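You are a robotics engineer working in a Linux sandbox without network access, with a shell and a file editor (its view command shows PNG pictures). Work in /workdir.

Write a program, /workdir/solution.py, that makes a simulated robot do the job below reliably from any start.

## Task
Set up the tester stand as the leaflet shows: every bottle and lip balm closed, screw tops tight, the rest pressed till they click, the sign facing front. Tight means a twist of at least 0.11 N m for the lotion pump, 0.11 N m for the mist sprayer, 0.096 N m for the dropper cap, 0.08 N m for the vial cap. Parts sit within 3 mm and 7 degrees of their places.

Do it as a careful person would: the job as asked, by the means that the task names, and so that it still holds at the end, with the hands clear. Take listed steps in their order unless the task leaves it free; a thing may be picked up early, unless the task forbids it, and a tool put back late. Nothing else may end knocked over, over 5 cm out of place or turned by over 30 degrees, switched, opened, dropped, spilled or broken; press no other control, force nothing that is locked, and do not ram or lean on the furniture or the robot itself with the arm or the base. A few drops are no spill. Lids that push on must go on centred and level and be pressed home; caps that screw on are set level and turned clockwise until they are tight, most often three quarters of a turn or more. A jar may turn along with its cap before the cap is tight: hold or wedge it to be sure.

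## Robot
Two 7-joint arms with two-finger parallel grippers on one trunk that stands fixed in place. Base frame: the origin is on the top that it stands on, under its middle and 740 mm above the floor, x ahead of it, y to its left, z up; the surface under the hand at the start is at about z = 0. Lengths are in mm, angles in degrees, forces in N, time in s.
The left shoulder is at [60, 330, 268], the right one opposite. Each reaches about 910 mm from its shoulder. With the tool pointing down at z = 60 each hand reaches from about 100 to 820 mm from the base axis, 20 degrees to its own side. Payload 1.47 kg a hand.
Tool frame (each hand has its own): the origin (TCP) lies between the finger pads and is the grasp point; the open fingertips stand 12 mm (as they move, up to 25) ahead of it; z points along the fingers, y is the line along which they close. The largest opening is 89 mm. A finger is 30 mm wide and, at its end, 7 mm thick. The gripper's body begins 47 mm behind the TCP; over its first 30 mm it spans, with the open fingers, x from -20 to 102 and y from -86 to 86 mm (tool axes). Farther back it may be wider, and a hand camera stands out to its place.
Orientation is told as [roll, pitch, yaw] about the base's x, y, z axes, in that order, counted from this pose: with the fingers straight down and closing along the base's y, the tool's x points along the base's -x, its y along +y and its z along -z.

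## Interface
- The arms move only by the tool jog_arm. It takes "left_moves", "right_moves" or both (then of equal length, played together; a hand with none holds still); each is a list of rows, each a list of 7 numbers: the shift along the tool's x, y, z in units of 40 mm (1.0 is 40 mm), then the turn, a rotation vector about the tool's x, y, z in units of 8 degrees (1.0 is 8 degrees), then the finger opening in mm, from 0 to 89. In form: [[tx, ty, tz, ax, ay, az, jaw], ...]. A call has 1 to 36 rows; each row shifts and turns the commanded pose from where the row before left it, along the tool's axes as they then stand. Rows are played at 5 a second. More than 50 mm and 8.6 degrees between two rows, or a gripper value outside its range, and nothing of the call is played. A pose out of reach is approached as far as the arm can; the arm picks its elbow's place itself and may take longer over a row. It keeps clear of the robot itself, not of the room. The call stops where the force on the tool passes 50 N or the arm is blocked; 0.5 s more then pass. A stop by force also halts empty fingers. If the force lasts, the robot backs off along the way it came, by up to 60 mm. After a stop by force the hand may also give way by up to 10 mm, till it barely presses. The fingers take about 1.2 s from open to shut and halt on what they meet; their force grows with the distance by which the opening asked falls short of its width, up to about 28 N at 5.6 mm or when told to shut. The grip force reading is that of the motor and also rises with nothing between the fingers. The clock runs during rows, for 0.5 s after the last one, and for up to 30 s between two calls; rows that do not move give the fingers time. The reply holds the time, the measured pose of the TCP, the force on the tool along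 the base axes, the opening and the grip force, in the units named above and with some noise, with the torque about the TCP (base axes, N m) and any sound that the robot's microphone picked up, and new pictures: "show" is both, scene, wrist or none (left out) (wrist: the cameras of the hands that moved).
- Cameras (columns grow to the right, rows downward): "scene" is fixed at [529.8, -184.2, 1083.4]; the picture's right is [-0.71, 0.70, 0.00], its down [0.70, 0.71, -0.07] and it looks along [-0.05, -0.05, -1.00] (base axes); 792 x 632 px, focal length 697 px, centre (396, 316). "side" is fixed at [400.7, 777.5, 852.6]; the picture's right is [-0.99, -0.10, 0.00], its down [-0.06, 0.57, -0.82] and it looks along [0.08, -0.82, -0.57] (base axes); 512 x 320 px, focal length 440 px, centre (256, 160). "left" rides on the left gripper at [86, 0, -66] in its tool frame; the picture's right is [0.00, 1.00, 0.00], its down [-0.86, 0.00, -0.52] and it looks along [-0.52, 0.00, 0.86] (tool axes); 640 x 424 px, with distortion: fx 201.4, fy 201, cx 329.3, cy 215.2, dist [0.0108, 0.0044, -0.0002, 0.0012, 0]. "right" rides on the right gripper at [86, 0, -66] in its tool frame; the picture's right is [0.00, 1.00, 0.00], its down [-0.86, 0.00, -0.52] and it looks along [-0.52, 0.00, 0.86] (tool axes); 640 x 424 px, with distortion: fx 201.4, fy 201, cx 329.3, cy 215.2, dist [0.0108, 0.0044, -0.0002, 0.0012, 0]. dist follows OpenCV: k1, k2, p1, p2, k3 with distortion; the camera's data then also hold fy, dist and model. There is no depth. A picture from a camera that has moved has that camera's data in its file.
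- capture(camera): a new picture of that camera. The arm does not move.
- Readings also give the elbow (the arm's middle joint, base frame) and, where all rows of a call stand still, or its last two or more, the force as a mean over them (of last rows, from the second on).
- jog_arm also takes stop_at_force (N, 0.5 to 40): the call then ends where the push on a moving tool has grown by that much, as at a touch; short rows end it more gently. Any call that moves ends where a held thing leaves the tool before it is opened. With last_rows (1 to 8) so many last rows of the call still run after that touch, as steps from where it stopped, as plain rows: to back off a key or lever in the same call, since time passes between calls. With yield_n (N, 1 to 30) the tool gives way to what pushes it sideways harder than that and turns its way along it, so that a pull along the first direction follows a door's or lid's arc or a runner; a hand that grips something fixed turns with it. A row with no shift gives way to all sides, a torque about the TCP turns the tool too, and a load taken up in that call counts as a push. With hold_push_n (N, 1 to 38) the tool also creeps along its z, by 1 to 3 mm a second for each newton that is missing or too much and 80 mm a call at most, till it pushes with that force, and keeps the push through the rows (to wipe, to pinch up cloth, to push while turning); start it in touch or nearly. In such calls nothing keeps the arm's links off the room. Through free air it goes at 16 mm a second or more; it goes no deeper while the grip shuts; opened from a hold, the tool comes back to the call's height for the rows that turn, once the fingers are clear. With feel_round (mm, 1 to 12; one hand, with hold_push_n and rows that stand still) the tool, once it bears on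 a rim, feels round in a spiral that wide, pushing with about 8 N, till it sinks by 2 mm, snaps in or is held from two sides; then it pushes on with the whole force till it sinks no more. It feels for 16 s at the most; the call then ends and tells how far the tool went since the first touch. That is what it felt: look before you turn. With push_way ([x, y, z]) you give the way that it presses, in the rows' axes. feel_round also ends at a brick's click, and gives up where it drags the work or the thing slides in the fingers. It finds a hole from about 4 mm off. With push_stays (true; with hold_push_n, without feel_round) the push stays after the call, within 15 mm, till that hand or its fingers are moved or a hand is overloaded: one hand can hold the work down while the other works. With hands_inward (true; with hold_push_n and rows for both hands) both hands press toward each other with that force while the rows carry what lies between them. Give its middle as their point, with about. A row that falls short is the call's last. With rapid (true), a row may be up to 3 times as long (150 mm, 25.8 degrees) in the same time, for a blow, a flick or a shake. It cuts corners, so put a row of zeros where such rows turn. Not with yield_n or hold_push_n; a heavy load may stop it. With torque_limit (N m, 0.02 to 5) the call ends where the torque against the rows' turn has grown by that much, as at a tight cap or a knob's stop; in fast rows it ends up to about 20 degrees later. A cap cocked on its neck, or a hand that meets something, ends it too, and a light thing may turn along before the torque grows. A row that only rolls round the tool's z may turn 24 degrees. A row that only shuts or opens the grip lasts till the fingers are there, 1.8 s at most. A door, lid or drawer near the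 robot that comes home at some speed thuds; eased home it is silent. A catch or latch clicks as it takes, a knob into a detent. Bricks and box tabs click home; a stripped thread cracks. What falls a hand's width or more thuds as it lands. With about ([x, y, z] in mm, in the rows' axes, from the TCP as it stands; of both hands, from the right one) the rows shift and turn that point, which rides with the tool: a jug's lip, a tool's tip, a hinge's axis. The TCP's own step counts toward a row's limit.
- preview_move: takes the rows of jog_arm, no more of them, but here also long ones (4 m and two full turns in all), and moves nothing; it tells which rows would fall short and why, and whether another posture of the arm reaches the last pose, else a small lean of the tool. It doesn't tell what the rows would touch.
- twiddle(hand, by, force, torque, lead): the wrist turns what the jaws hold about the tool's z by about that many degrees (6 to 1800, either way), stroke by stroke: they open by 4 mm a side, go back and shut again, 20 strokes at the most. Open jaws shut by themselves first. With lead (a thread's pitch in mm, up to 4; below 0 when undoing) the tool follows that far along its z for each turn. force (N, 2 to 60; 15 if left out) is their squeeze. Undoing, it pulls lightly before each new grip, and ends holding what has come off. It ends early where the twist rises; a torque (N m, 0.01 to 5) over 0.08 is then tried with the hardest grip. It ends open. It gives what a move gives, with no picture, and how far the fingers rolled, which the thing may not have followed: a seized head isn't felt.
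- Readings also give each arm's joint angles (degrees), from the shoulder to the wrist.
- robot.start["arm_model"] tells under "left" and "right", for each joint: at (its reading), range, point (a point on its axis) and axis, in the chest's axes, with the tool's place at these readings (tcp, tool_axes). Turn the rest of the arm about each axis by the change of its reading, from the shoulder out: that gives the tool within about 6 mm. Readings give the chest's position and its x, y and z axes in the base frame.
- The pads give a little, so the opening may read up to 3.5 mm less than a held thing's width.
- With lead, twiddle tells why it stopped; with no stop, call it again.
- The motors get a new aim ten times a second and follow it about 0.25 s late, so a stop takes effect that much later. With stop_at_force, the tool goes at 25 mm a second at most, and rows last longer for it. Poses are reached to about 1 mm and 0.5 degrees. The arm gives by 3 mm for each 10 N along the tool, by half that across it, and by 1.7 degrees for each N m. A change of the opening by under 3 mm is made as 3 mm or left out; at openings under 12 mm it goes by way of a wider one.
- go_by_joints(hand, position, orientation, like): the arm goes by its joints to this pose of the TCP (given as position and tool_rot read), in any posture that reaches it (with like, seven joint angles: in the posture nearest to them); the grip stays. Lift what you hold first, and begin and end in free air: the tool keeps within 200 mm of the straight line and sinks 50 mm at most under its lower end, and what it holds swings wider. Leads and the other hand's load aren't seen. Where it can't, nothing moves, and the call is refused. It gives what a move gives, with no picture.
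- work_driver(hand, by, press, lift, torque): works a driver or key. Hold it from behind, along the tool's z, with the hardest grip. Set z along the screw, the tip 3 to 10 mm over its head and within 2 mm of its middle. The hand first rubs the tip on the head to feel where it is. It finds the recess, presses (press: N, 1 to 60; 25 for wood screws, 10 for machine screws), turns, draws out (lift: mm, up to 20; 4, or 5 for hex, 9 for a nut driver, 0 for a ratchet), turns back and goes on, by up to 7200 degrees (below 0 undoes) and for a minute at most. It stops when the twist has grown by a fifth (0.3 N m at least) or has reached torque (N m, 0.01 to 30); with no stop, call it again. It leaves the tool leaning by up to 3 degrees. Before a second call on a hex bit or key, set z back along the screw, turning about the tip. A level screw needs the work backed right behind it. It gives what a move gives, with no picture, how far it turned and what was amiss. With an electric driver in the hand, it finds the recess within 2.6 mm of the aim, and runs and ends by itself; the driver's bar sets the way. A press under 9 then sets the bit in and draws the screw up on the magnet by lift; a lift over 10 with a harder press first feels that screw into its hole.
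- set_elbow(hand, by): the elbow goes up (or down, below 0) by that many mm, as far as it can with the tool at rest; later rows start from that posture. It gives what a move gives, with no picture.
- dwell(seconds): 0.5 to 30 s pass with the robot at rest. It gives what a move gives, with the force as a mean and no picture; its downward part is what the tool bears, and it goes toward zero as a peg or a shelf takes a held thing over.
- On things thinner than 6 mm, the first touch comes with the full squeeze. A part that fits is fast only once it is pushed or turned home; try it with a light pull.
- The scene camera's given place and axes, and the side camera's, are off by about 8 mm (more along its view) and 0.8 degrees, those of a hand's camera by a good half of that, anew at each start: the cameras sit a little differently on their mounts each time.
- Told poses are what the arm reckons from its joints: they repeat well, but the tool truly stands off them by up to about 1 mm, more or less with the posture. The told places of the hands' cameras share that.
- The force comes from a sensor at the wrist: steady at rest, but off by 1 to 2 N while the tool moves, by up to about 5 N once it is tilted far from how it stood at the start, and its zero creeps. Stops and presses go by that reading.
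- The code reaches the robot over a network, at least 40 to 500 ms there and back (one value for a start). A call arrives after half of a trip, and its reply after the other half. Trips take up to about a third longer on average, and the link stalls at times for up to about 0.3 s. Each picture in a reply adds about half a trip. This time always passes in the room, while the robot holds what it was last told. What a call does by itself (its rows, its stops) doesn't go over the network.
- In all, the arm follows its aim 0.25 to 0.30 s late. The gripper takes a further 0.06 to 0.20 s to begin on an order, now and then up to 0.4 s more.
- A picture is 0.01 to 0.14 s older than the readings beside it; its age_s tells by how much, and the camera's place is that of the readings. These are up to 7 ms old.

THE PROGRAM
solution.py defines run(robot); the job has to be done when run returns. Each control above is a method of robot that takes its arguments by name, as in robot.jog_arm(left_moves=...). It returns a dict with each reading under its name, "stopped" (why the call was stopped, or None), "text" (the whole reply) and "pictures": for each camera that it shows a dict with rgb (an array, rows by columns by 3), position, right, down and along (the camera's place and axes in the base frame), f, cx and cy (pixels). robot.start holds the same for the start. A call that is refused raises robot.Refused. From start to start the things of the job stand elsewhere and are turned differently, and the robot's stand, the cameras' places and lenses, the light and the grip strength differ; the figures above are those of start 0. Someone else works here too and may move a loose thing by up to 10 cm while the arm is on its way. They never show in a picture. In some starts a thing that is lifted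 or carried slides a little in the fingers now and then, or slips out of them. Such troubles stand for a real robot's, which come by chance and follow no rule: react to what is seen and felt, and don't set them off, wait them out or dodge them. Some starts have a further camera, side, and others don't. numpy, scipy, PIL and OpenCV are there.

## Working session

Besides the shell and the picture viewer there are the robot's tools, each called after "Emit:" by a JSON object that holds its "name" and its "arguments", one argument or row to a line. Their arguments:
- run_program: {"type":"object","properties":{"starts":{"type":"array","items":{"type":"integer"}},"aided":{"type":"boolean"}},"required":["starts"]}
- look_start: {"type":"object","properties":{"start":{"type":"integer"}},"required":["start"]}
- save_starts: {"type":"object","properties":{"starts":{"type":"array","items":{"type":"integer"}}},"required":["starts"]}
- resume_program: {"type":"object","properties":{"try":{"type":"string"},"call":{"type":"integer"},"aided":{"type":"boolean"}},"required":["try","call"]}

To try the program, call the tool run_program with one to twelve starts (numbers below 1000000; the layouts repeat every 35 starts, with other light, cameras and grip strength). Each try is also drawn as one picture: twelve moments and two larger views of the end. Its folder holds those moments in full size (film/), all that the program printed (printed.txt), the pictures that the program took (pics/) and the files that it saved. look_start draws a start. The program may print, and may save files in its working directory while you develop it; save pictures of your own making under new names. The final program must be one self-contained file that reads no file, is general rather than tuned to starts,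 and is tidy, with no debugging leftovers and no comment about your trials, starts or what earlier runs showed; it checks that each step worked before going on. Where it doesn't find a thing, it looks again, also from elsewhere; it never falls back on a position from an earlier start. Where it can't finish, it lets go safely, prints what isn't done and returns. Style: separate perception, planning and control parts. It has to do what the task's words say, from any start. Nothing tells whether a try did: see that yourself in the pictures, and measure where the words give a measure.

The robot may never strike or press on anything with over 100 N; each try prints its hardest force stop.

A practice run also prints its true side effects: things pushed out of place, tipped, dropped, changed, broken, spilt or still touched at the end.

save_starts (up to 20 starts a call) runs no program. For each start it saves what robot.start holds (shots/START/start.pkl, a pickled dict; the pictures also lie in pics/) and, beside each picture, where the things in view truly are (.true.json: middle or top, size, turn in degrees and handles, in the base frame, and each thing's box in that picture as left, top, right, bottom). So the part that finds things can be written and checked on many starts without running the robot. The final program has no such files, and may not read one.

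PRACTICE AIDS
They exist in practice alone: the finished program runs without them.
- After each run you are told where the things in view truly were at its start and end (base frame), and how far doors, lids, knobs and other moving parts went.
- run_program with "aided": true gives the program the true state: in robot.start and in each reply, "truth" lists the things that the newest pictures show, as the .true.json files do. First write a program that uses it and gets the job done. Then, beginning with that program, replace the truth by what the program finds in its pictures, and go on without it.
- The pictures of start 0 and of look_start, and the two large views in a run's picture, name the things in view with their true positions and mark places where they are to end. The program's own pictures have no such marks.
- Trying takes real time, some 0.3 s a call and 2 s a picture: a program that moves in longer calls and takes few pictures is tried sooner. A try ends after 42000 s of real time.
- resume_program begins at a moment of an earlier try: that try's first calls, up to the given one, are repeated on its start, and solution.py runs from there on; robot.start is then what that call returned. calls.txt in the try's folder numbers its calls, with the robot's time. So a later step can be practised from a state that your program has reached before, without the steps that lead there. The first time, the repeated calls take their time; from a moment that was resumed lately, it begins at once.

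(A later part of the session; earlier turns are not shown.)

```bash
cd /workdir; cat > dev/xk.py <<'E'
"""Exploration helpers (development only)."""
import numpy as np, pickle, time, json
from scipy.spatial.transform import Rotation as Rot
np.set_printoptions(precision=2,suppress=True,linewidth=200)
R0=np.diag([-1.,1,-1])
def rpy2R(r): return Rot.from_euler('xyz',r,degrees=True).as_matrix()@R0
def R2rpy(R): return Rot.from_matrix(R@R0).as_euler('xyz',degrees=True)
def TR(yaw,tilt=0): return rpy2R([0,0,yaw])@Rot.from_rotvec([0,np.radians(tilt),0]).as_matrix()
LO=np.array([-175,-116,-175,-3,-175,-95,-175.]);HI=np.array([175,118,175,181,175,178,175.])
def model(h):
    s=1 if h=='right' else -1;y=-330*s
    P=np.array([[60,y,0],[60,y,0],[60,y,293],[112.5,y,293],[35,y,635.5],[35,y,635.5],[-41,y,732.5]])+[0,0,268]
    A=np.array([[0,0,s],[0,1,0]]*4,float)[:7]
    return P,A,np.array([-41,y,882.4+268]),np.diag([-1.,-1,1])
def fk(h,q):
    P,A,T,RT=model(h);R=np.eye(3);t=np.zeros(3);Ps=[];As=[]
    for p,a,x in zip(P,A,q):
        p=R@p+t;a=R@a;Ps.append(p);As.append(a)
        Q=Rot.from_rotvec(a*np.radians(x)).as_matrix();R=Q@R;t=Q@(t-p)+p
    return R@T+t,R@RT,np.array(Ps),np.array(As)
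def ik1(h,p,R,q,pull=0.3):
    q=np.array(q,float)
    for it in range(80):
        t,Q,Ps,As=fk(h,q)
        e=np.r_[(p-t)/300,Rot.from_matrix(R@Q.T).as_rotvec()]
        J=np.vstack([np.cross(As,t-Ps).T/300,As.T])
        Ji=J.T@np.linalg.inv(J@J.T+1e-4*np.eye(6))
        g=np.zeros(7);g[2]=-np.radians(q[2])*(pull if it<60 else 0)
        dq=Ji@e+(np.eye(7)-Ji@J)@g
        dq*=min(1,0.4/(np.abs(dq).max()+1e-9))
        q=q+np.degrees(dq); q[6]=(q[6]+180)%360-180; q=np.clip(q,LO,HI)
    return q,np.linalg.norm(e)*300
def ik(h,p,R):
    s=1 if h=='right' else -1
    w=p-R[:,2]*247
    az=np.degrees(np.arctan2(w[1]+330*s,w[0]-60))
    return ik1(h,p,R,[az*s,10,0,100,0,70,0])
class X:
    def __init__(s,robot):
        s.robot=robot;s.r=robot.start;s.log=[];s.t0=time.time()
    def rec(s,r,tag=''):
        if 'left_position' in r: s.r=r
        s.log.append((tag,r)); return r
    def pose(s,h): return np.array(s.r[h+'_position']),rpy2R(s.r[h+'_tool_rot'])
    def show(s,h,tag=''):
        r=s.r
        print(f"{time.time()-s.t0:.0f}s t={r['t']}",tag,h,r[h+'_position'],r[h+'_tool_rot'],'q',r[h+'_joint angles'],'F',r[h+'_contact_force'],'M',r[h+'_moment'],'w',r[h+'_grip_width'],r[h+'_grip_force'],r['stopped'])
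        ex=[l for l in r['text'].split('\n') if not l.startswith(('t:','left_','right_','chest'))]
        if ex: print('     ',ex)
    def go(s,h,p,R,tag='go'):
        p=np.array(p,float);q,e=ik(h,p,R)
        try: s.rec(s.robot.go_by_joints(hand=h,position=list(p),orientation=list(R2rpy(R)),like=list(q)),tag)
        except s.robot.Refused as x: print('REFUSED',p,R2rpy(R),q,e,x);return False
        s.show(h,f'{tag} want {q.round(0)} {e:.1f}');return True
    def lin(s,h,p,R=None,jaw=None,step=45,tag='lin',extra=0,**kw):
        p=np.array(p,float);p0,Ra=s.pose(h)
        if R is None:R=Ra
        if jaw is None: jaw=s.jaw.get(h,89) if hasattr(s,'jaw') else 89
        s.jaw={**getattr(s,'jaw',{}),h:jaw}
        rv=Rot.from_matrix(Ra.T@R).as_rotvec()
        n=min(36-extra,int(max(np.linalg.norm(p-p0)/step,np.degrees(np.linalg.norm(rv))/8))+1)
        rows=[];Rc=Ra
        for i in range(n):
            rows.append(list(Rc.T@(p-p0)/n/40)+list(np.degrees(rv)/n/8)+[jaw]); Rc=Rc@Rot.from_rotvec(rv/n).as_matrix()
        rows+=[[0]*6+[jaw]]*extra
        s.rec(s.robot.jog_arm(**{h+'_moves':rows},**kw),tag);s.show(h,tag);return s.r
    def grip(s,h,jaw):
        s.jaw={**getattr(s,'jaw',{}),h:jaw}
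        s.rec(s.robot.jog_arm(**{h+'_moves':[[0]*6+[jaw]]*3}),'grip');s.show(h,f'grip {jaw}')
    def pic(s,c,tag=''):
        r=s.robot.capture(camera=c); r['_pose']={k:v for k,v in s.r.items() if k.startswith(('left_','right_'))}
        s.log.append(('pic '+tag,r)); print(f"{time.time()-s.t0:.0f}s pic",len(s.log)-1,c,tag); return r['pictures'][c]
    def save(s): pickle.dump([('start',s.robot.start)]+s.log,open('log.pkl','wb'))
E
cat > solution.py <<'E'
import sys; sys.path.insert(0,'/workdir/dev')
from xk import *
def run(robot):
    x=X(robot)
    print(TR(0,30))
    x.go('left',[330,150,330],TR(90))
    x.go('right',[450,-450,330],TR(100))
    x.go('right',[450,-450,300],TR(225))
    r=robot.capture(camera='right'); print({k:v for k,v in r.items() if k not in('pictures','truth')})
    for p,R in [([400,-520,230],TR(225)),([380,-500,230],TR(225,-15)),([420,-600,220],TR(225,-15)),([330,-480,220],TR(225,-15)),
                ([500,-340,200],TR(225)),([545,-305,100],TR(225)),([520,-330,170],TR(225,25)),([520,-330,170],TR(225,-25)),([650,-500,170],TR(225)),([650,-500,170],TR(135)),([500,-300,200],TR(135)),([350,-150,200],TR(135))]:
        if x.go('right',p,R): x.pic('right')
    x.go('right',[450,-450,330],TR(135))
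    for p,R in [([330,-100,200],TR(45)),([345,-90,70],TR(45)),([345,-90,70],TR(135)),([279,-16,50],TR(135)),([279,-16,150],TR(135)),([350,-230,150],TR(135)),([200,-130,150],TR(135))]:
        if x.go('left',p,R): x.pic('left')
    for j in (60,40,20,0):
        x.grip('left',j); x.pic('left')
    x.pic('scene'); x.pic('side')
    x.save()
E
```

```text
(no output)
```

Emit:
{"name": "run_program", "arguments": {
  "starts": [0],
  "aided": true
}}

```text
start 0: the program ran to its end; ended at 52 s after 53 calls; force stops 0; side effects: none; picture: runs/004_start0/film.png
truly, at the start (base frame, mm): lotion bottle middle [591.0, -527.0, 53.0], turned 135.0 degrees; mist bottle middle [640.0, -576.0, 48.0], turned 135.0 degrees; serum bottle middle [683.0, -618.0, 40.0], turned 135.0 degrees; scent vial middle [615.0, -215.0, 40.0], turned 170.0 degrees; lip balm tube middle [682.0, -350.0, 38.0], turned 8.0 degrees; lip balm tube middle [753.0, -531.0, 38.0], turned -63.0 degrees; lip balm tube middle [737.0, -584.0, 38.0], turned -96.0 degrees; lip balm tube middle [627.0, -259.0, 38.0], turned -117.0 degrees; header sign middle [432.0, -417.0, 63.0], turned 135.0 degrees; lotion pump middle [358.0, -106.0, 22.0], turned -116.0 degrees; wide clear cover middle [436.0, -153.0, 22.0], turned 108.0 degrees; mist sprayer middle [274.0, -218.0, 60.0], turned 135.0 degrees; slim clear cover middle [156.0, -156.0, 11.0], turned -116.0 degrees; dropper cap middle [350.0, -261.0, 20.0], turned -123.0 degrees; roller insert middle [279.0, -16.0, 8.0], turned -61.0 degrees; vial cap middle [339.0, -51.0, 19.0], turned 75.0 degrees
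truly, at the end (base frame, mm): lotion bottle middle [591.0, -527.0, 53.0], turned 135.0 degrees; mist bottle middle [640.0, -576.0, 48.0], turned 135.0 degrees; serum bottle middle [683.0, -618.0, 40.0], turned 135.0 degrees; scent vial middle [615.0, -215.0, 40.0], turned 170.0 degrees; lip balm tube middle [682.0, -350.0, 38.0], turned 8.0 degrees; lip balm tube middle [753.0, -531.0, 38.0], turned -63.0 degrees; lip balm tube middle [737.0, -584.0, 38.0], turned -96.0 degrees; lip balm tube middle [627.0, -259.0, 38.0], turned -117.0 degrees; header sign middle [432.0, -417.0, 63.0], turned 135.0 degrees; lotion pump middle [358.0, -106.0, 22.0], turned -116.0 degrees; wide clear cover middle [436.0, -153.0, 22.0], turned 108.0 degrees; mist sprayer middle [274.0, -218.0, 60.0], turned 135.0 degrees; slim clear cover middle [156.0, -156.0, 11.0], turned -116.0 degrees; dropper cap middle [350.0, -261.0, 20.0], turned -123.0 degrees; roller insert middle [279.0, -16.0, 8.0], turned -61.0 degrees; vial cap middle [339.0, -51.0, 19.0], turned 75.0 degrees
2, 60.3, -75.9] F [-0.4, 0.3, -0.5] M [-0.06, -0.05, 0.0] w 88.9 0.0 None
33s pic 29 left 
34s t=35.2 go want [ 56.  20.   0. 119.  -0.  41. -79.] 0.0 left [345.0, -89.3, 69.7] [0.2, -0.2, 44.8] q [53.8, 20.0, 2.1, 119.2, -1.2, 41.1, -78.4] F [0.0, 0.8, -0.6] M [-0.12, 0.0, 0.0] w 88.9 0.1 None
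35s pic 31 left 
37s t=38.0 go want [ 56.  20.  -0. 119.   0.  41.  11.] 0.0 left [345.3, -90.4, 69.8] [0.0, -0.1, 135.1] q [56.8, 20.1, -1.0, 119.1, 0.6, 41.0, 10.5] F [-0.3, -0.2, -0.3] M [0.02, -0.05, 0.0] w 88.9 0.1 None
37s pic 33 left 
38s t=39.4 go want [ 58.   8.  -0. 141.   0.  31.  13.] 0.0 left [278.6, -16.4, 49.7] [0.0, 0.0, 135.0] q [57.7, 7.8, 0.1, 141.4, 0.0, 30.8, 12.7] F [-0.5, -0.4, -0.3] M [0.06, -0.07, 0.0] w 88.9 0.0 None
39s pic 35 left 
40s t=40.7 go want [ 58.  -5.  -0. 137.  -0.  49.  13.] 0.0 left [279.5, -15.7, 150.3] [0.1, 0.0, 135.0] q [56.7, -5.4, 0.9, 136.6, 0.2, 48.7, 12.4] F [-0.2, 0.1, 0.0] M [-0.03, -0.03, 0.0] w 88.9 0.0 None
41s pic 37 left 
42s t=42.9 go want [63. 35. -0. 80.  0. 64. 18.] 0.0 left [349.8, -230.3, 149.5] [0.0, -0.2, 135.0] q [61.4, 35.6, 1.7, 80.2, -1.0, 64.4, 18.2] F [-0.5, 0.2, -0.6] M [-0.04, -0.07, 0.01] w 88.9 0.1 None
43s pic 39 left 
44s t=44.7 go want [ 73.   7.  -0. 122.   0.  51.  28.] 0.0 left [199.9, -130.2, 149.9] [0.0, 0.0, 135.0] q [67.2, 7.5, 6.0, 121.5, -0.9, 51.1, 28.8] F [-0.4, 0.0, 0.0] M [0.0, -0.06, 0.01] w 88.9 0.0 None
45s pic 41 left 
46s t=46.7 grip 60 left [199.7, -129.7, 149.4] [0.0, -0.2, 135.0] q [67.2, 7.5, 6.0, 121.5, -0.9, 51.1, 28.7] F [-0.4, 0.2, -0.3] M [-0.04, -0.06, 0.01] w 60.1 0.0 None
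      ["left joints allow a turn about the tool's z of: [200.0, -150.0]"]
47s pic 43 left 
48s t=48.4 grip 40 left [199.7, -129.7, 149.4] [0.0, -0.2, 135.0] q [67.2, 7.5, 6.0, 121.5, -0.9, 51.1, 28.7] F [-0.5, 0.2, -0.3] M [-0.03, -0.07, 0.01] w 40.0 0.1 None
      ["left joints allow a turn about the tool's z of: [200.0, -150.0]"]
48s pic 45 left 
50s t=50.2 grip 20 left [199.9, -129.8, 149.7] [0.0, -0.2, 135.0] q [67.2, 7.5, 6.0, 121.5, -0.9, 51.2, 28.7] F [-0.4, 0.4, -0.3] M [-0.06, -0.07, 0.01] w 20.0 0.0 None
      ["left joints allow a turn about the tool's z of: [200.0, -150.0]"]
50s pic 47 left 
51s t=52.0 grip 0 left [199.9, -129.8, 149.6] [0.0, -0.2, 135.0] q [67.2, 7.5, 6.0, 121.5, -0.9, 51.2, 28.7] F [-0.4, 0.3, -0.4] M [-0.04, -0.06, 0.01] w 0.0 22.7 None
      ["left joints allow a turn about the tool's z of: [200.0, -150.0]"]
52s pic 49 left 
53s pic 50 scene 
53s pic 51 side
```

```bash
cd /workdir/runs/004_start0; head -34 printed.txt | cut -c1-230 | grep -v pic; ls pics | grep png | tr '\n' ' '; cat > /workdir/dev/mont.py <<'E'
import sys,cv2,numpy as np
def mont(ims,cols,out,scale=1):
    h=max(i.shape[0] for i in ims);w=max(i.shape[1] for i in ims)
    ims=[cv2.copyMakeBorder(i,0,h-i.shape[0],0,w-i.shape[1],0) for i in ims]
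    while len(ims)%cols: ims.append(ims[0]*0)
    m=np.vstack([np.hstack(ims[i:i+cols]) for i in range(0,len(ims),cols)])
    if scale!=1: m=cv2.resize(m,None,fx=scale,fy=scale,interpolation=cv2.INTER_CUBIC if scale>1 else cv2.INTER_AREA)
    cv2.imwrite(out,m)
if __name__=='__main__':
    ims=[]
    for f in sys.argv[3:]:
        i=cv2.imread(f);cv2.putText(i,f.split('/')[-1][:-4],(4,14),0,.5,(0,0,255),1);ims.append(i)
    mont(ims,int(sys.argv[1]),'/workdir/pics/m.png',float(sys.argv[2]))
E
python3 /workdir/dev/mont.py 2 1.4 $(ls pics/*right.png | sed -n 3,6p)
```

```text
[[-0.87  0.   -0.5 ]
 [ 0.    1.    0.  ]
 [ 0.5   0.   -0.87]]
1s t=2.2 go want [ 34. -30.  -0. 128.  -0.  82. -56.] 0.0 left [329.9, 150.0, 330.0] [-0.1, 0.3, 89.9] q [32.3, -30.3, 0.9, 128.3, 0.7, 81.8, -57.1] F [0.0, 0.0, -0.7] M [0.0, 0.0, 0.01] w 88.9 0.0 None
3s t=4.6 go want [-17. -14.  -0. 115.  -0.  79.  63.] 0.0 right [450.3, -450.1, 329.8] [0.0, 0.0, 99.9] q [-17.4, -13.7, 0.3, 114.6, 0.0, 79.2, 63.0] F [0.0, 0.0, -0.1] M [0.01, 0.0, 0.01] w 88.9 0.0 None
5s t=8.0 go want [-17. -14.   0. 119.   0.  74. -62.] 0.0 right [450.0, -450.6, 299.8] [0.0, -0.1, -135.1] q [-16.9, -13.7, -0.1, 119.4, -0.1, 74.3, -61.9] F [0.1, 0.0, 0.0] M [0.0, 0.02, -0.01] w 88.9 0.1 None
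{'stopped': None, 'text': 'taken', 'taken': ''}
7s t=9.2 go want [-29. -15.  -0. 132.  -0.  63. -74.] 0.0 right [399.8, -520.1, 230.1] [0.0, 0.0, -135.2] q [-28.2, -15.3, -1.0, 132.5, -0.2, 62.9, -73.8] F [0.0, -0.3, 0.0] M [0.05, -0.01, -0.01] w 88.9 0.0 None
8s t=10.4 go want [-20. -16.   0. 133. -14.  70. -59.] 0.0 right [379.7, -499.7, 229.6] [0.3, -15.2, -135.0] q [-19.2, -16.1, -0.4, 133.1, -14.8, 70.1, -58.7] F [0.0, 0.0, -0.4] M [0.0, 0.0, 0.03] w 88.9 0.2 None
10s t=12.5 go want [-30.  -0.   0. 119. -16.  66. -68.] 0.0 right [419.8, -599.5, 220.1] [0.2, -15.2, -135.0] q [-23.4, -0.6, -6.5, 119.3, -16.2, 66.1, -67.7] F [-0.1, 0.0, -0.3] M [0.0, -0.01, 0.02] w 88.9 0.0 None
12s t=14.0 go want [-19. -26.  -0. 143. -14.  70. -59.] 0.0 right [329.4, -478.8, 219.6] [-0.1, -14.9, -134.9] q [-18.5, -26.6, -0.8, 143.4, -14.6, 70.5, -58.5] F [0.0, -0.2, -0.8] M [0.03, 0.02, 0.0] w 88.9 0.0 None
14s t=15.4 go want [ -1.  -4.   0. 126.   0.  58. -46.] 0.0 right [499.9, -338.5, 199.8] [-0.1, -0.5, -135.0] q [-8.2, -3.5, 7.0, 125.6, 0.2, 58.3, -46.2] F [0.1, -0.3, -0.2] M [0.04, 0.02, 0.01] w 88.9 0.1 None
16s t=17.5 go want [  3.  13.   0. 123.  -0.  44. -42.] 0.0 right [544.1, -304.7, 99.5] [-0.1, 0.2, -135.1] q [2.7, 12.9, 0.2, 123.7, 0.2, 43.3, -42.2] F [-0.1, 0.0, -0.2] M [0.01, 0.01, 0.0] w 88.9 0.1 None
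18s t=19.3 go want [ -6.  -6.  -0. 139.  34.  35. -77.] 0.0 right [519.5, -329.9, 169.7] [-0.2, 24.9, -135.0] q [-5.3, -5.8, -0.5, 139.1, 34.4, 35.5, -77.1] F [0.2, -0.1, 0.2] M [-0.01, 0.06, -0.02] w 88.9 0.0 None
20s t=21.2 go want [  7.  17.   0. 105. -15.  79. -32.] 0.0 right [520.0, -330.6, 169.8] [-0.2, -24.8, -135.1] q [4.9, 16.9, 2.7, 104.5, -15.6, 79.4, -31.5] F [0.1, 0.1, -0.3] M [-0.02, 0.03, 0.04] w 88.9 0.1 None
22s t=22.8 go want [-16.  31.   0.  84.  -0.  65. -61.] 0.0 right [650.1, -500.1, 169.7] [-0.2, 0.0, -135.0] q [-15.9, 30.9, -0.2, 84.2, 0.3, 64.9, -61.2] F [-0.1, 0.3, -0.2] M [-0.06, -0.02, 0.01] w 88.9 0.1 None
24s t=25.5 go want [-16.  31.  -0.  84.   0.  65.  29.] 0.0 right [650.0, -500.2, 169.7] [0.0, 0.1, 135.1] q [-15.1, 30.8, -1.3, 84.5, 0.7, 64.6, 28.4] F [0.2, -0.2, -0.1] M [0.04, 0.02, 0.01] w 88.9 0.1 None
27s t=28.1 go want [  4.  -4.  -0. 126.  -0.  58.  49.] 0.0 right [500.7, -300.0, 199.5] [0.1, 0.0, 135.0] q [-1.4, -3.4, 5.2, 125.6, 0.3, 57.8, 48.6] F [0.1, 0.0, -0.2] M [0.0, 0.02, 0.0] w 88.9 0.2 None
29s t=29.6 go want [ 32. -23.   0. 145.   0.  59.  77.] 0.0 right [349.9, -149.7, 199.4] [0.0, 0.3, 135.1] q [31.5, -23.3, 0.5, 144.6, -0.1, 58.7, 76.9] F [0.2, 0.1, -0.1] M [-0.01, 0.04, 0.02] w 88.9 0.1 None
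31s t=32.3 go want [-17. -14.  -0. 115.  -0.  79.  28.] 0.0 right [450.4, -449.3, 330.0] [0.0, 0.0, 135.1] q [-16.6, -13.8, -0.3, 114.6, -0.1, 79.1, 28.1] F [0.1, 0.0, 0.0] M [-0.01, 0.01, -0.01] w 88.9 0.1 None
33s t=33.9 go want [ 58.   9.   0. 111.  -0.  60. -77.] 0.0 left [329.7, -100.2, 198.7] [0.2, -0.1, 45.3] q [51.9, 8.9, 6.3, 111.0, -1.2, 60.3, -75.9] F [-0.4, 0.3, -0.5] M [-0.06, -0.05, 0.0] w 88.9 0.0 None
000_left.png 000_right.png 000_scene.png 000_side.png 005_right.png 007_right.png 009_right.png 011_right.png 014_right.png 016_right.png 018_right.png 021_right.png 023_right.png 025_right.png 028_right.png 030_right.png 032_right.png 036_left.png 038_left.png 041_left.png 043_left.png 045_left.png 047_left.png 050_left.png 052_left.png 055_left.png 057_left.png 059_left.png 060_scene.png 061_side.png 
```

View /workdir/pics/m.png

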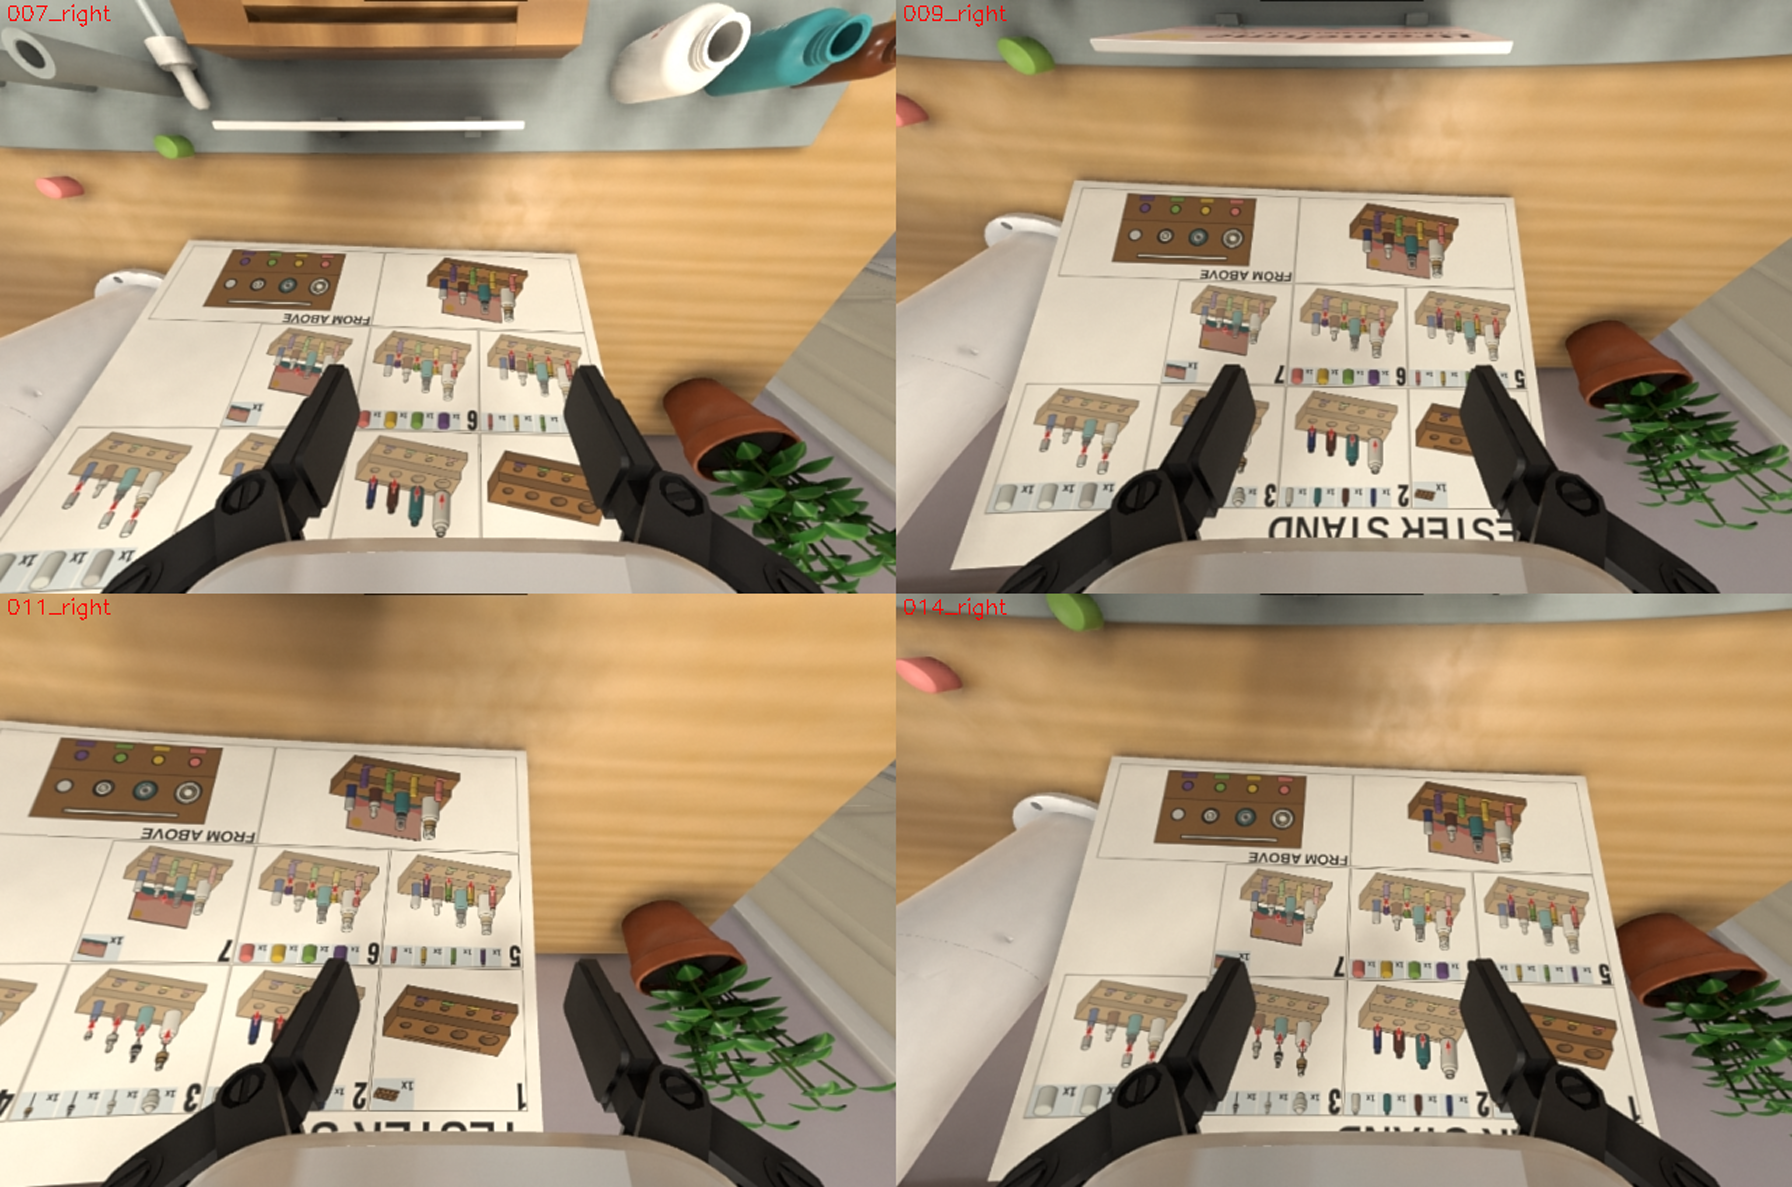

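```bash
cd /workdir/runs/004_start0; python3 /workdir/dev/mont.py 2 1.5 pics/018_right.png pics/021_right.png pics/025_right.png pics/030_right.png; python3 - <<'E'
import cv2,numpy as np
a=cv2.imread('pics/011_right.png')[90:390,0:400]
cv2.imwrite('/workdir/pics/a.png',cv2.resize(a[::-1,::-1],None,fx=3,fy=3,interpolation=cv2.INTER_CUBIC))
E
```

```text
(no output)
```

View /workdir/pics/m.png

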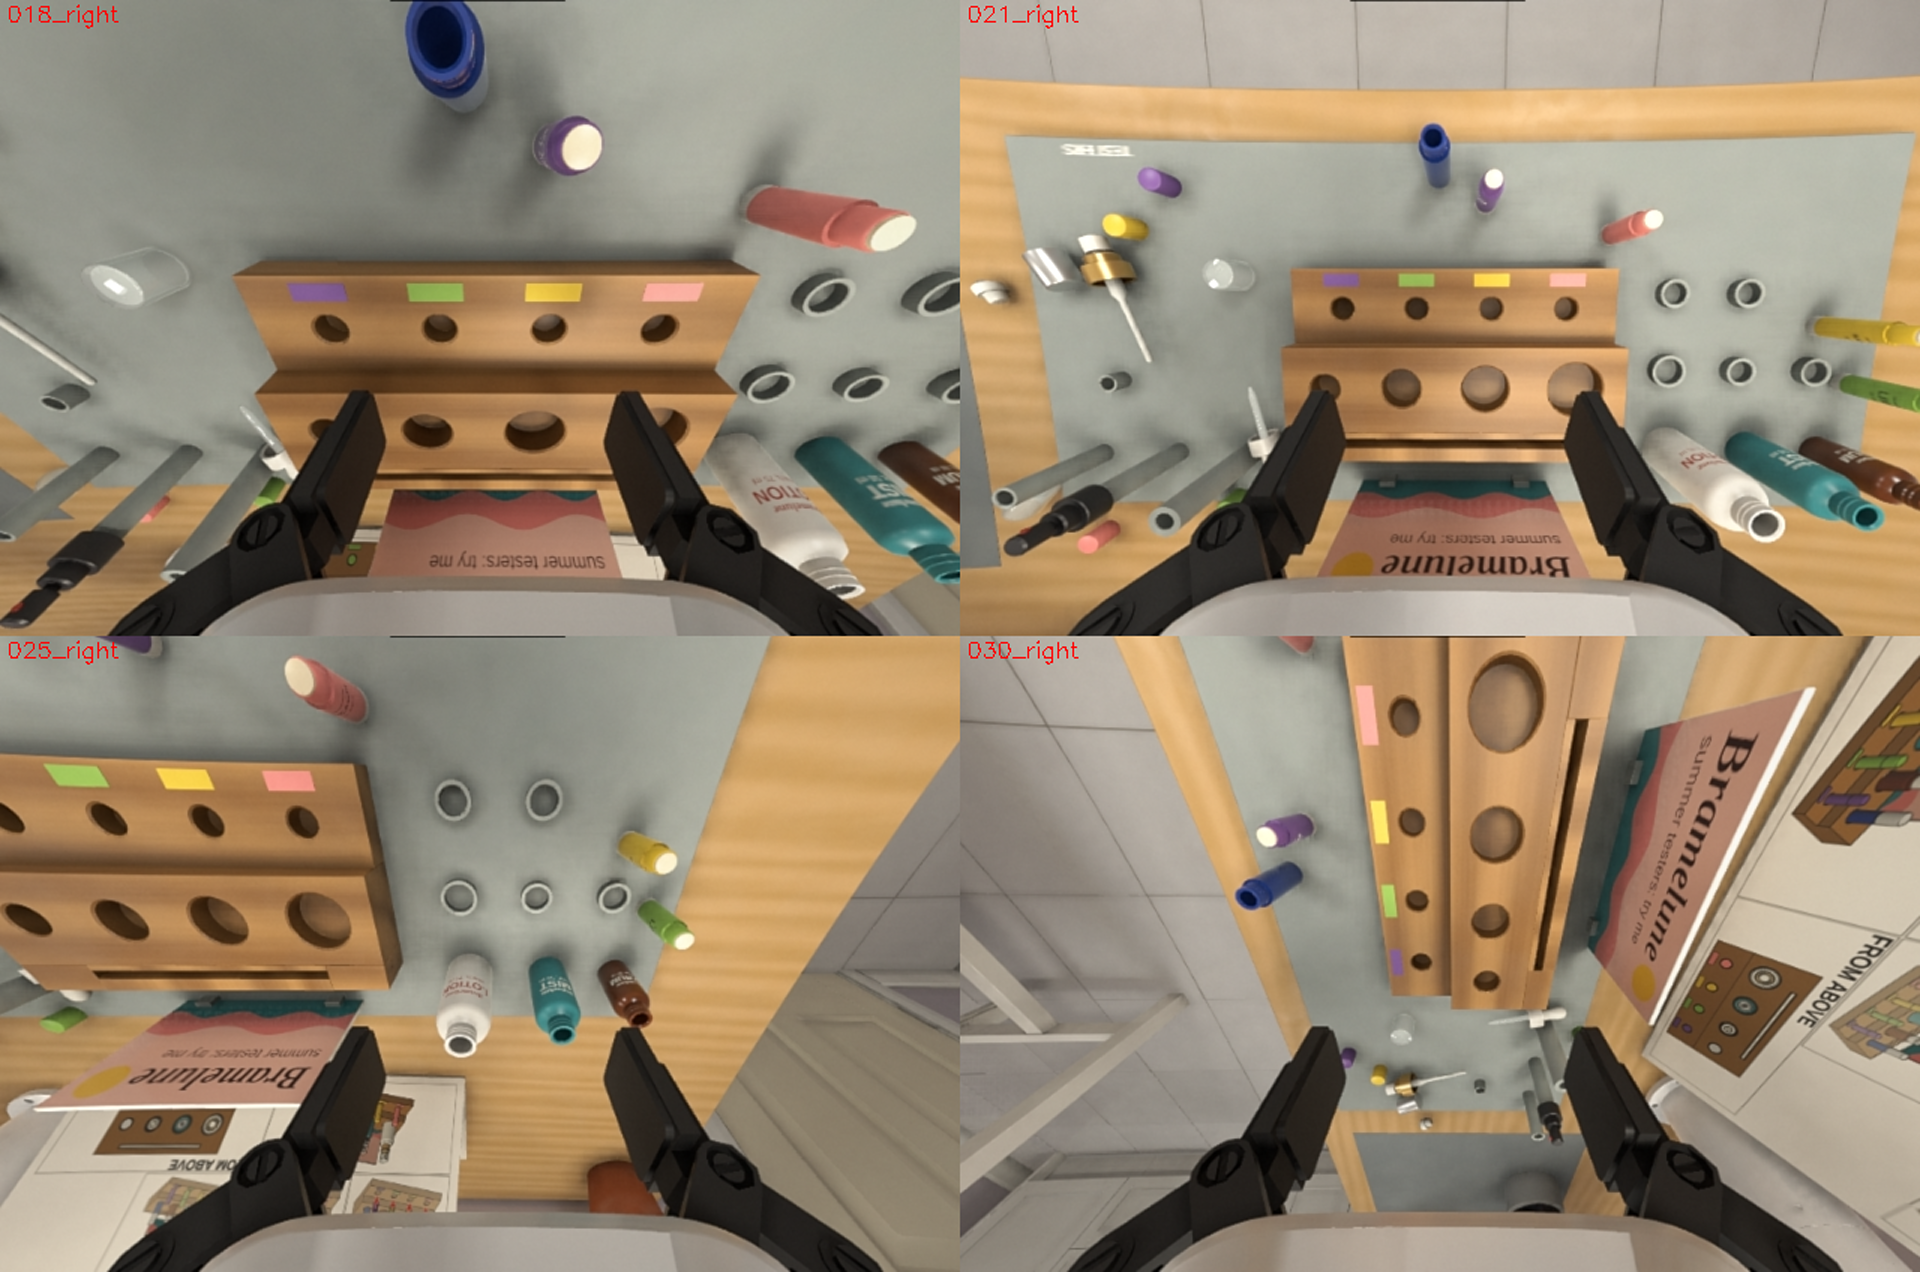

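View /workdir/pics/a.png

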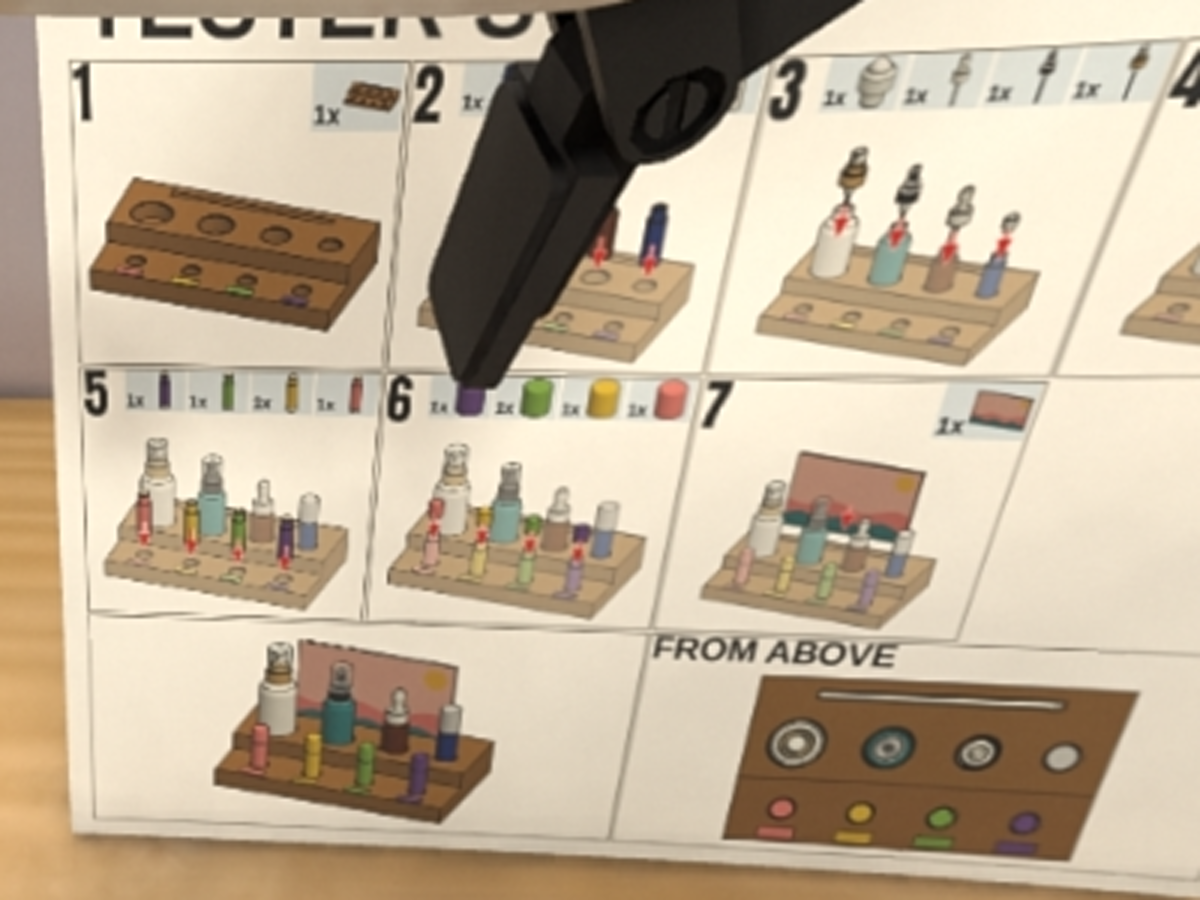

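```bash
cd /workdir/runs/004_start0; python3 /workdir/dev/mont.py 2 1.5 pics/038_left.png pics/041_left.png pics/043_left.png pics/047_left.png pics/050_left.png pics/057_left.png
```

```text
(no output)
```

View /workdir/pics/m.png

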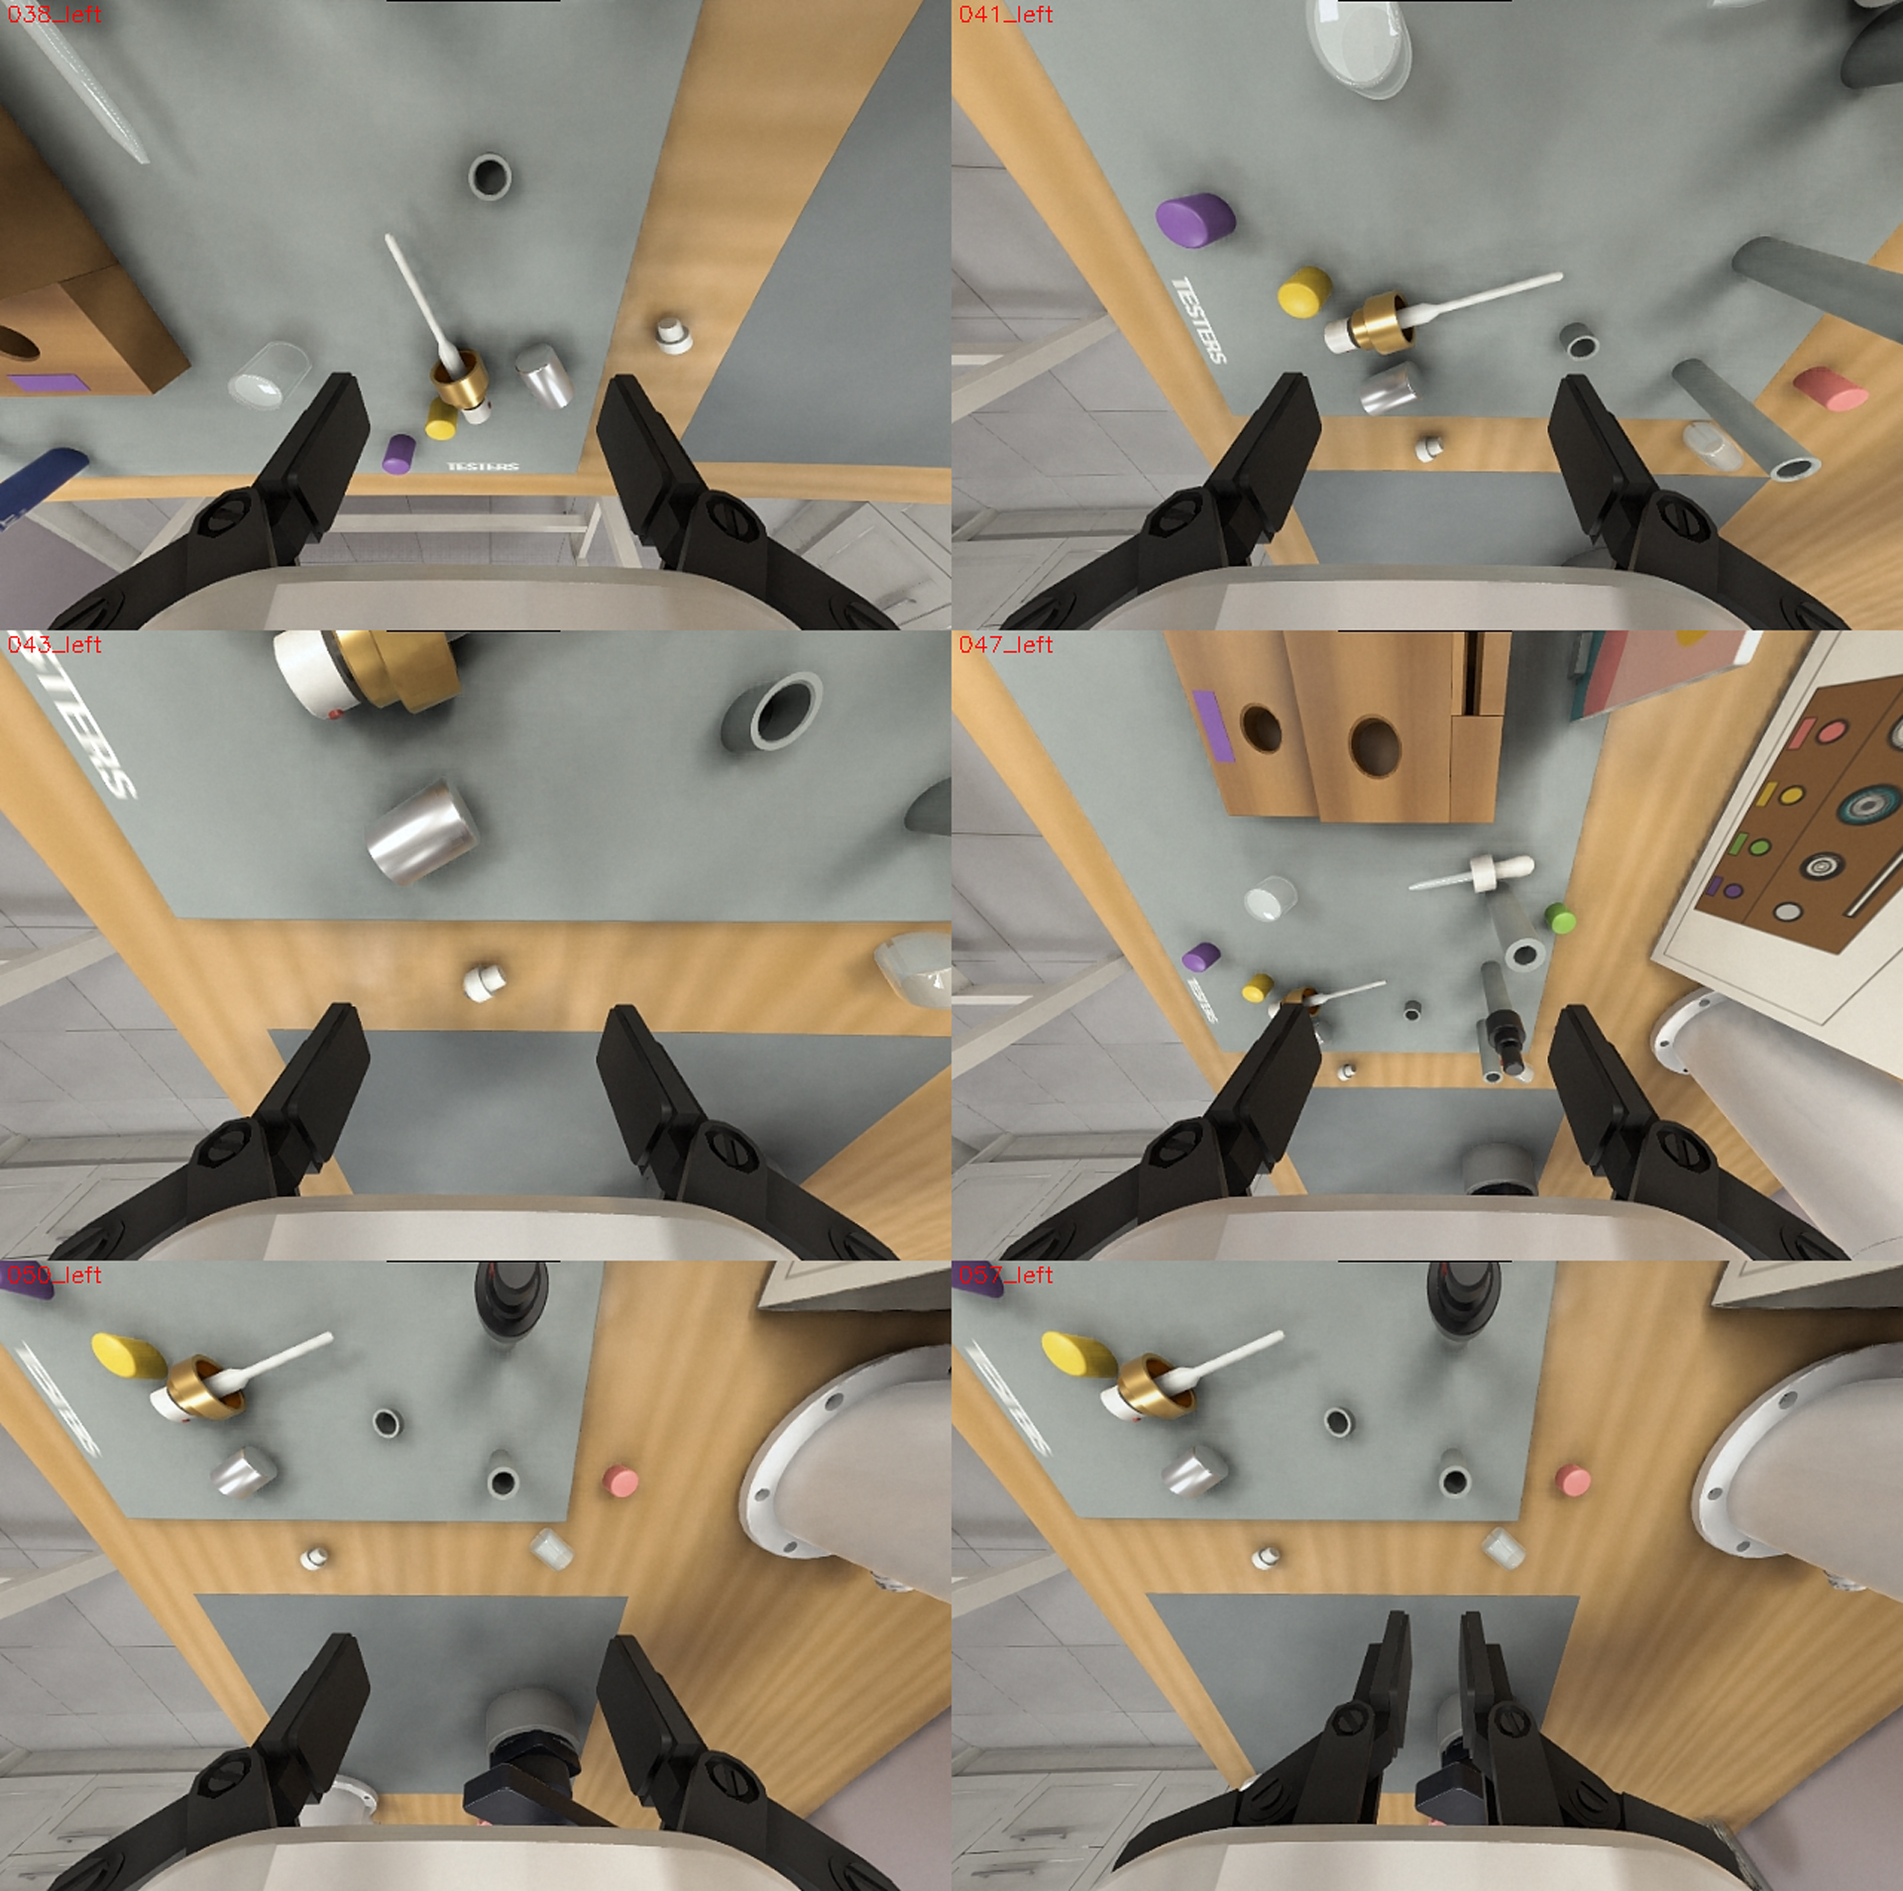

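```bash
cd /workdir; cat > dev/xv.py <<'E'
"""Exploration vision helpers (development only)."""
import numpy as np, cv2, pickle
from scipy.spatial.transform import Rotation as Rot
from scipy.optimize import least_squares
from scipy.ndimage import map_coordinates
from xk import *
from mont import mont
class Cam:
    def __init__(s,p,mount=None):
        s.p=p;s.rgb=p['rgb'];s.R0=np.array([p['right'],p['down'],p['along']]).T
        u,_,v=np.linalg.svd(s.R0);s.R0=u@v;s.t0=np.array(p['position'])
        s.f=np.array([p['f'],p.get('fy',p['f'])]);s.c=np.array([p['cx'],p['cy']]);s.d=np.array(p.get('dist',np.zeros(5)))
        s.set(np.zeros(6) if mount is None else mount)
    def set(s,m):
        s.t=s.t0+s.R0@m[:3];s.R=s.R0@Rot.from_rotvec(np.radians(m[3:6])).as_matrix();s.k=1+(m[6]/100 if len(m)>6 else 0);return s
    def proj(s,X):
        c=(np.asarray(X)-s.t)@s.R;z=np.maximum(c[...,2],1e-3);x=c[...,0]/z;y=c[...,1]/z;r=x*x+y*y;k1,k2,p1,p2,k3=s.d
        g=1+r*(k1+r*(k2+r*k3))
        return np.stack([x*g+2*p1*x*y+p2*(r+2*x*x),y*g+p1*(r+2*y*y)+2*p2*x*y],-1)*s.f*s.k+s.c
    def ray(s,uv):
        K=np.array([[s.f[0]*s.k,0,s.c[0]],[0,s.f[1]*s.k,s.c[1]],[0,0,1]])
        n=cv2.undistortPointsIter(np.array(uv,float).reshape(-1,1,2),K,s.d,None,None,(3,30,1e-8))[:,0]
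        return np.c_[n,np.ones(len(n))]@s.R.T
    def onz(s,uv,z):
        d=s.ray(uv);return s.t+d*((z-s.t[2])/d[:,2:])
def pics(run):
    out=[]
    for tag,r in pickle.load(open(run+'/log.pkl','rb')):
        if tag.startswith('pic'):
            for c,p in r['pictures'].items(): p['name']=c;p['pose']=r['_pose'];p['tag']=tag;p['truth']=r.get('truth');out.append(p)
    return out
def M(u,o=(432,-417),yaw=135):
    a=np.radians(yaw);R=np.array([[np.cos(a),-np.sin(a),0],[np.sin(a),np.cos(a),0],[0,0,1]])
    return np.asarray(u)@R.T+[o[0],o[1],0]
def Mi(x,o=(432,-417),yaw=135):
    a=np.radians(yaw);R=np.array([[np.cos(a),-np.sin(a),0],[np.sin(a),np.cos(a),0],[0,0,1]])
    return (np.asarray(x)-[o[0],o[1],0])@R
def tri(cams,uvs):
    A=np.zeros((3,3));b=np.zeros(3)
    for c,uv in zip(cams,uvs):
        d=c.ray([uv])[0];d/=np.linalg.norm(d);P=np.eye(3)-np.outer(d,d);A+=P;b+=P@c.t
    X=np.linalg.solve(A,b);return X,[np.linalg.norm(c.proj(X)-uv).round(1) for c,uv in zip(cams,uvs)]
E
cat > dev/t1.py <<'E'
from xv import *
P=pics('runs/004_start0')
C=[Cam(p) for p in P]
for i,p in enumerate(P): print(i,p['name'],p['position'],end='; ')
sift=cv2.SIFT_create(contrastThreshold=0.015)
for hand in ('right','left'):
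    idx=[i for i,p in enumerate(P) if p['name']==hand]
    F={i:sift.detectAndCompute(cv2.resize(cv2.cvtColor(P[i]['rgb'],cv2.COLOR_RGB2GRAY),None,fx=1,fy=1),None) for i in idx}
    ms=[]
    for i in idx:
        for j in idx:
            if j<=i or np.linalg.norm(C[i].t-C[j].t)<15: continue
            m=[a for a,b in cv2.BFMatcher().knnMatch(F[i][1],F[j][1],k=2) if a.distance<.7*b.distance]
            a=np.array([F[i][0][x.queryIdx].pt for x in m]).reshape(-1,2)-.25;b=np.array([F[j][0][x.trainIdx].pt for x in m]).reshape(-1,2)-.25
            k=np.linalg.norm(a-b,axis=1)>3
            if k.sum()>3: ms.append((i,j,a[k],b[k]))
    def res(m):
        out=[]
        for c in C: c.set(m)
        for i,j,a,b in ms:
            da=C[i].ray(a);db=C[j].ray(b);t=C[j].t-C[i].t
            n=np.cross(t,da);n/=np.linalg.norm(n,axis=1)[:,None]
            out.append((n*db).sum(1)/np.linalg.norm(db,axis=1)*200)
        return np.concatenate(out)
    m=np.zeros(7)
    for sc in (3,1,.5): m=least_squares(lambda m:np.r_[res(m),m/[4,4,4,.5,.5,.5,1]*.3],m,loss='cauchy',f_scale=sc,diff_step=None,x_scale=[4,4,4,.5,.5,.5,1]).x
    r=res(m);print('\n',hand,m,len(r),np.median(abs(r)),np.median(abs(res(np.zeros(7)))))
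E
PYTHONPATH=dev python3 dev/t1.py; python3 -c "import cv2,numpy,scipy;print(cv2.__version__,numpy.__version__,scipy.__version__)"
```

```text
4.12.0 2.3.5 1.16.1Traceback (most recent call last):
  File "/workdir/dev/t1.py", line 1, in <module>
    from xv import *
  File "/workdir/dev/xv.py", line 2, in <module>
    import numpy as np, cv2, pickle
ModuleNotFoundError: No module named 'cv2'
```

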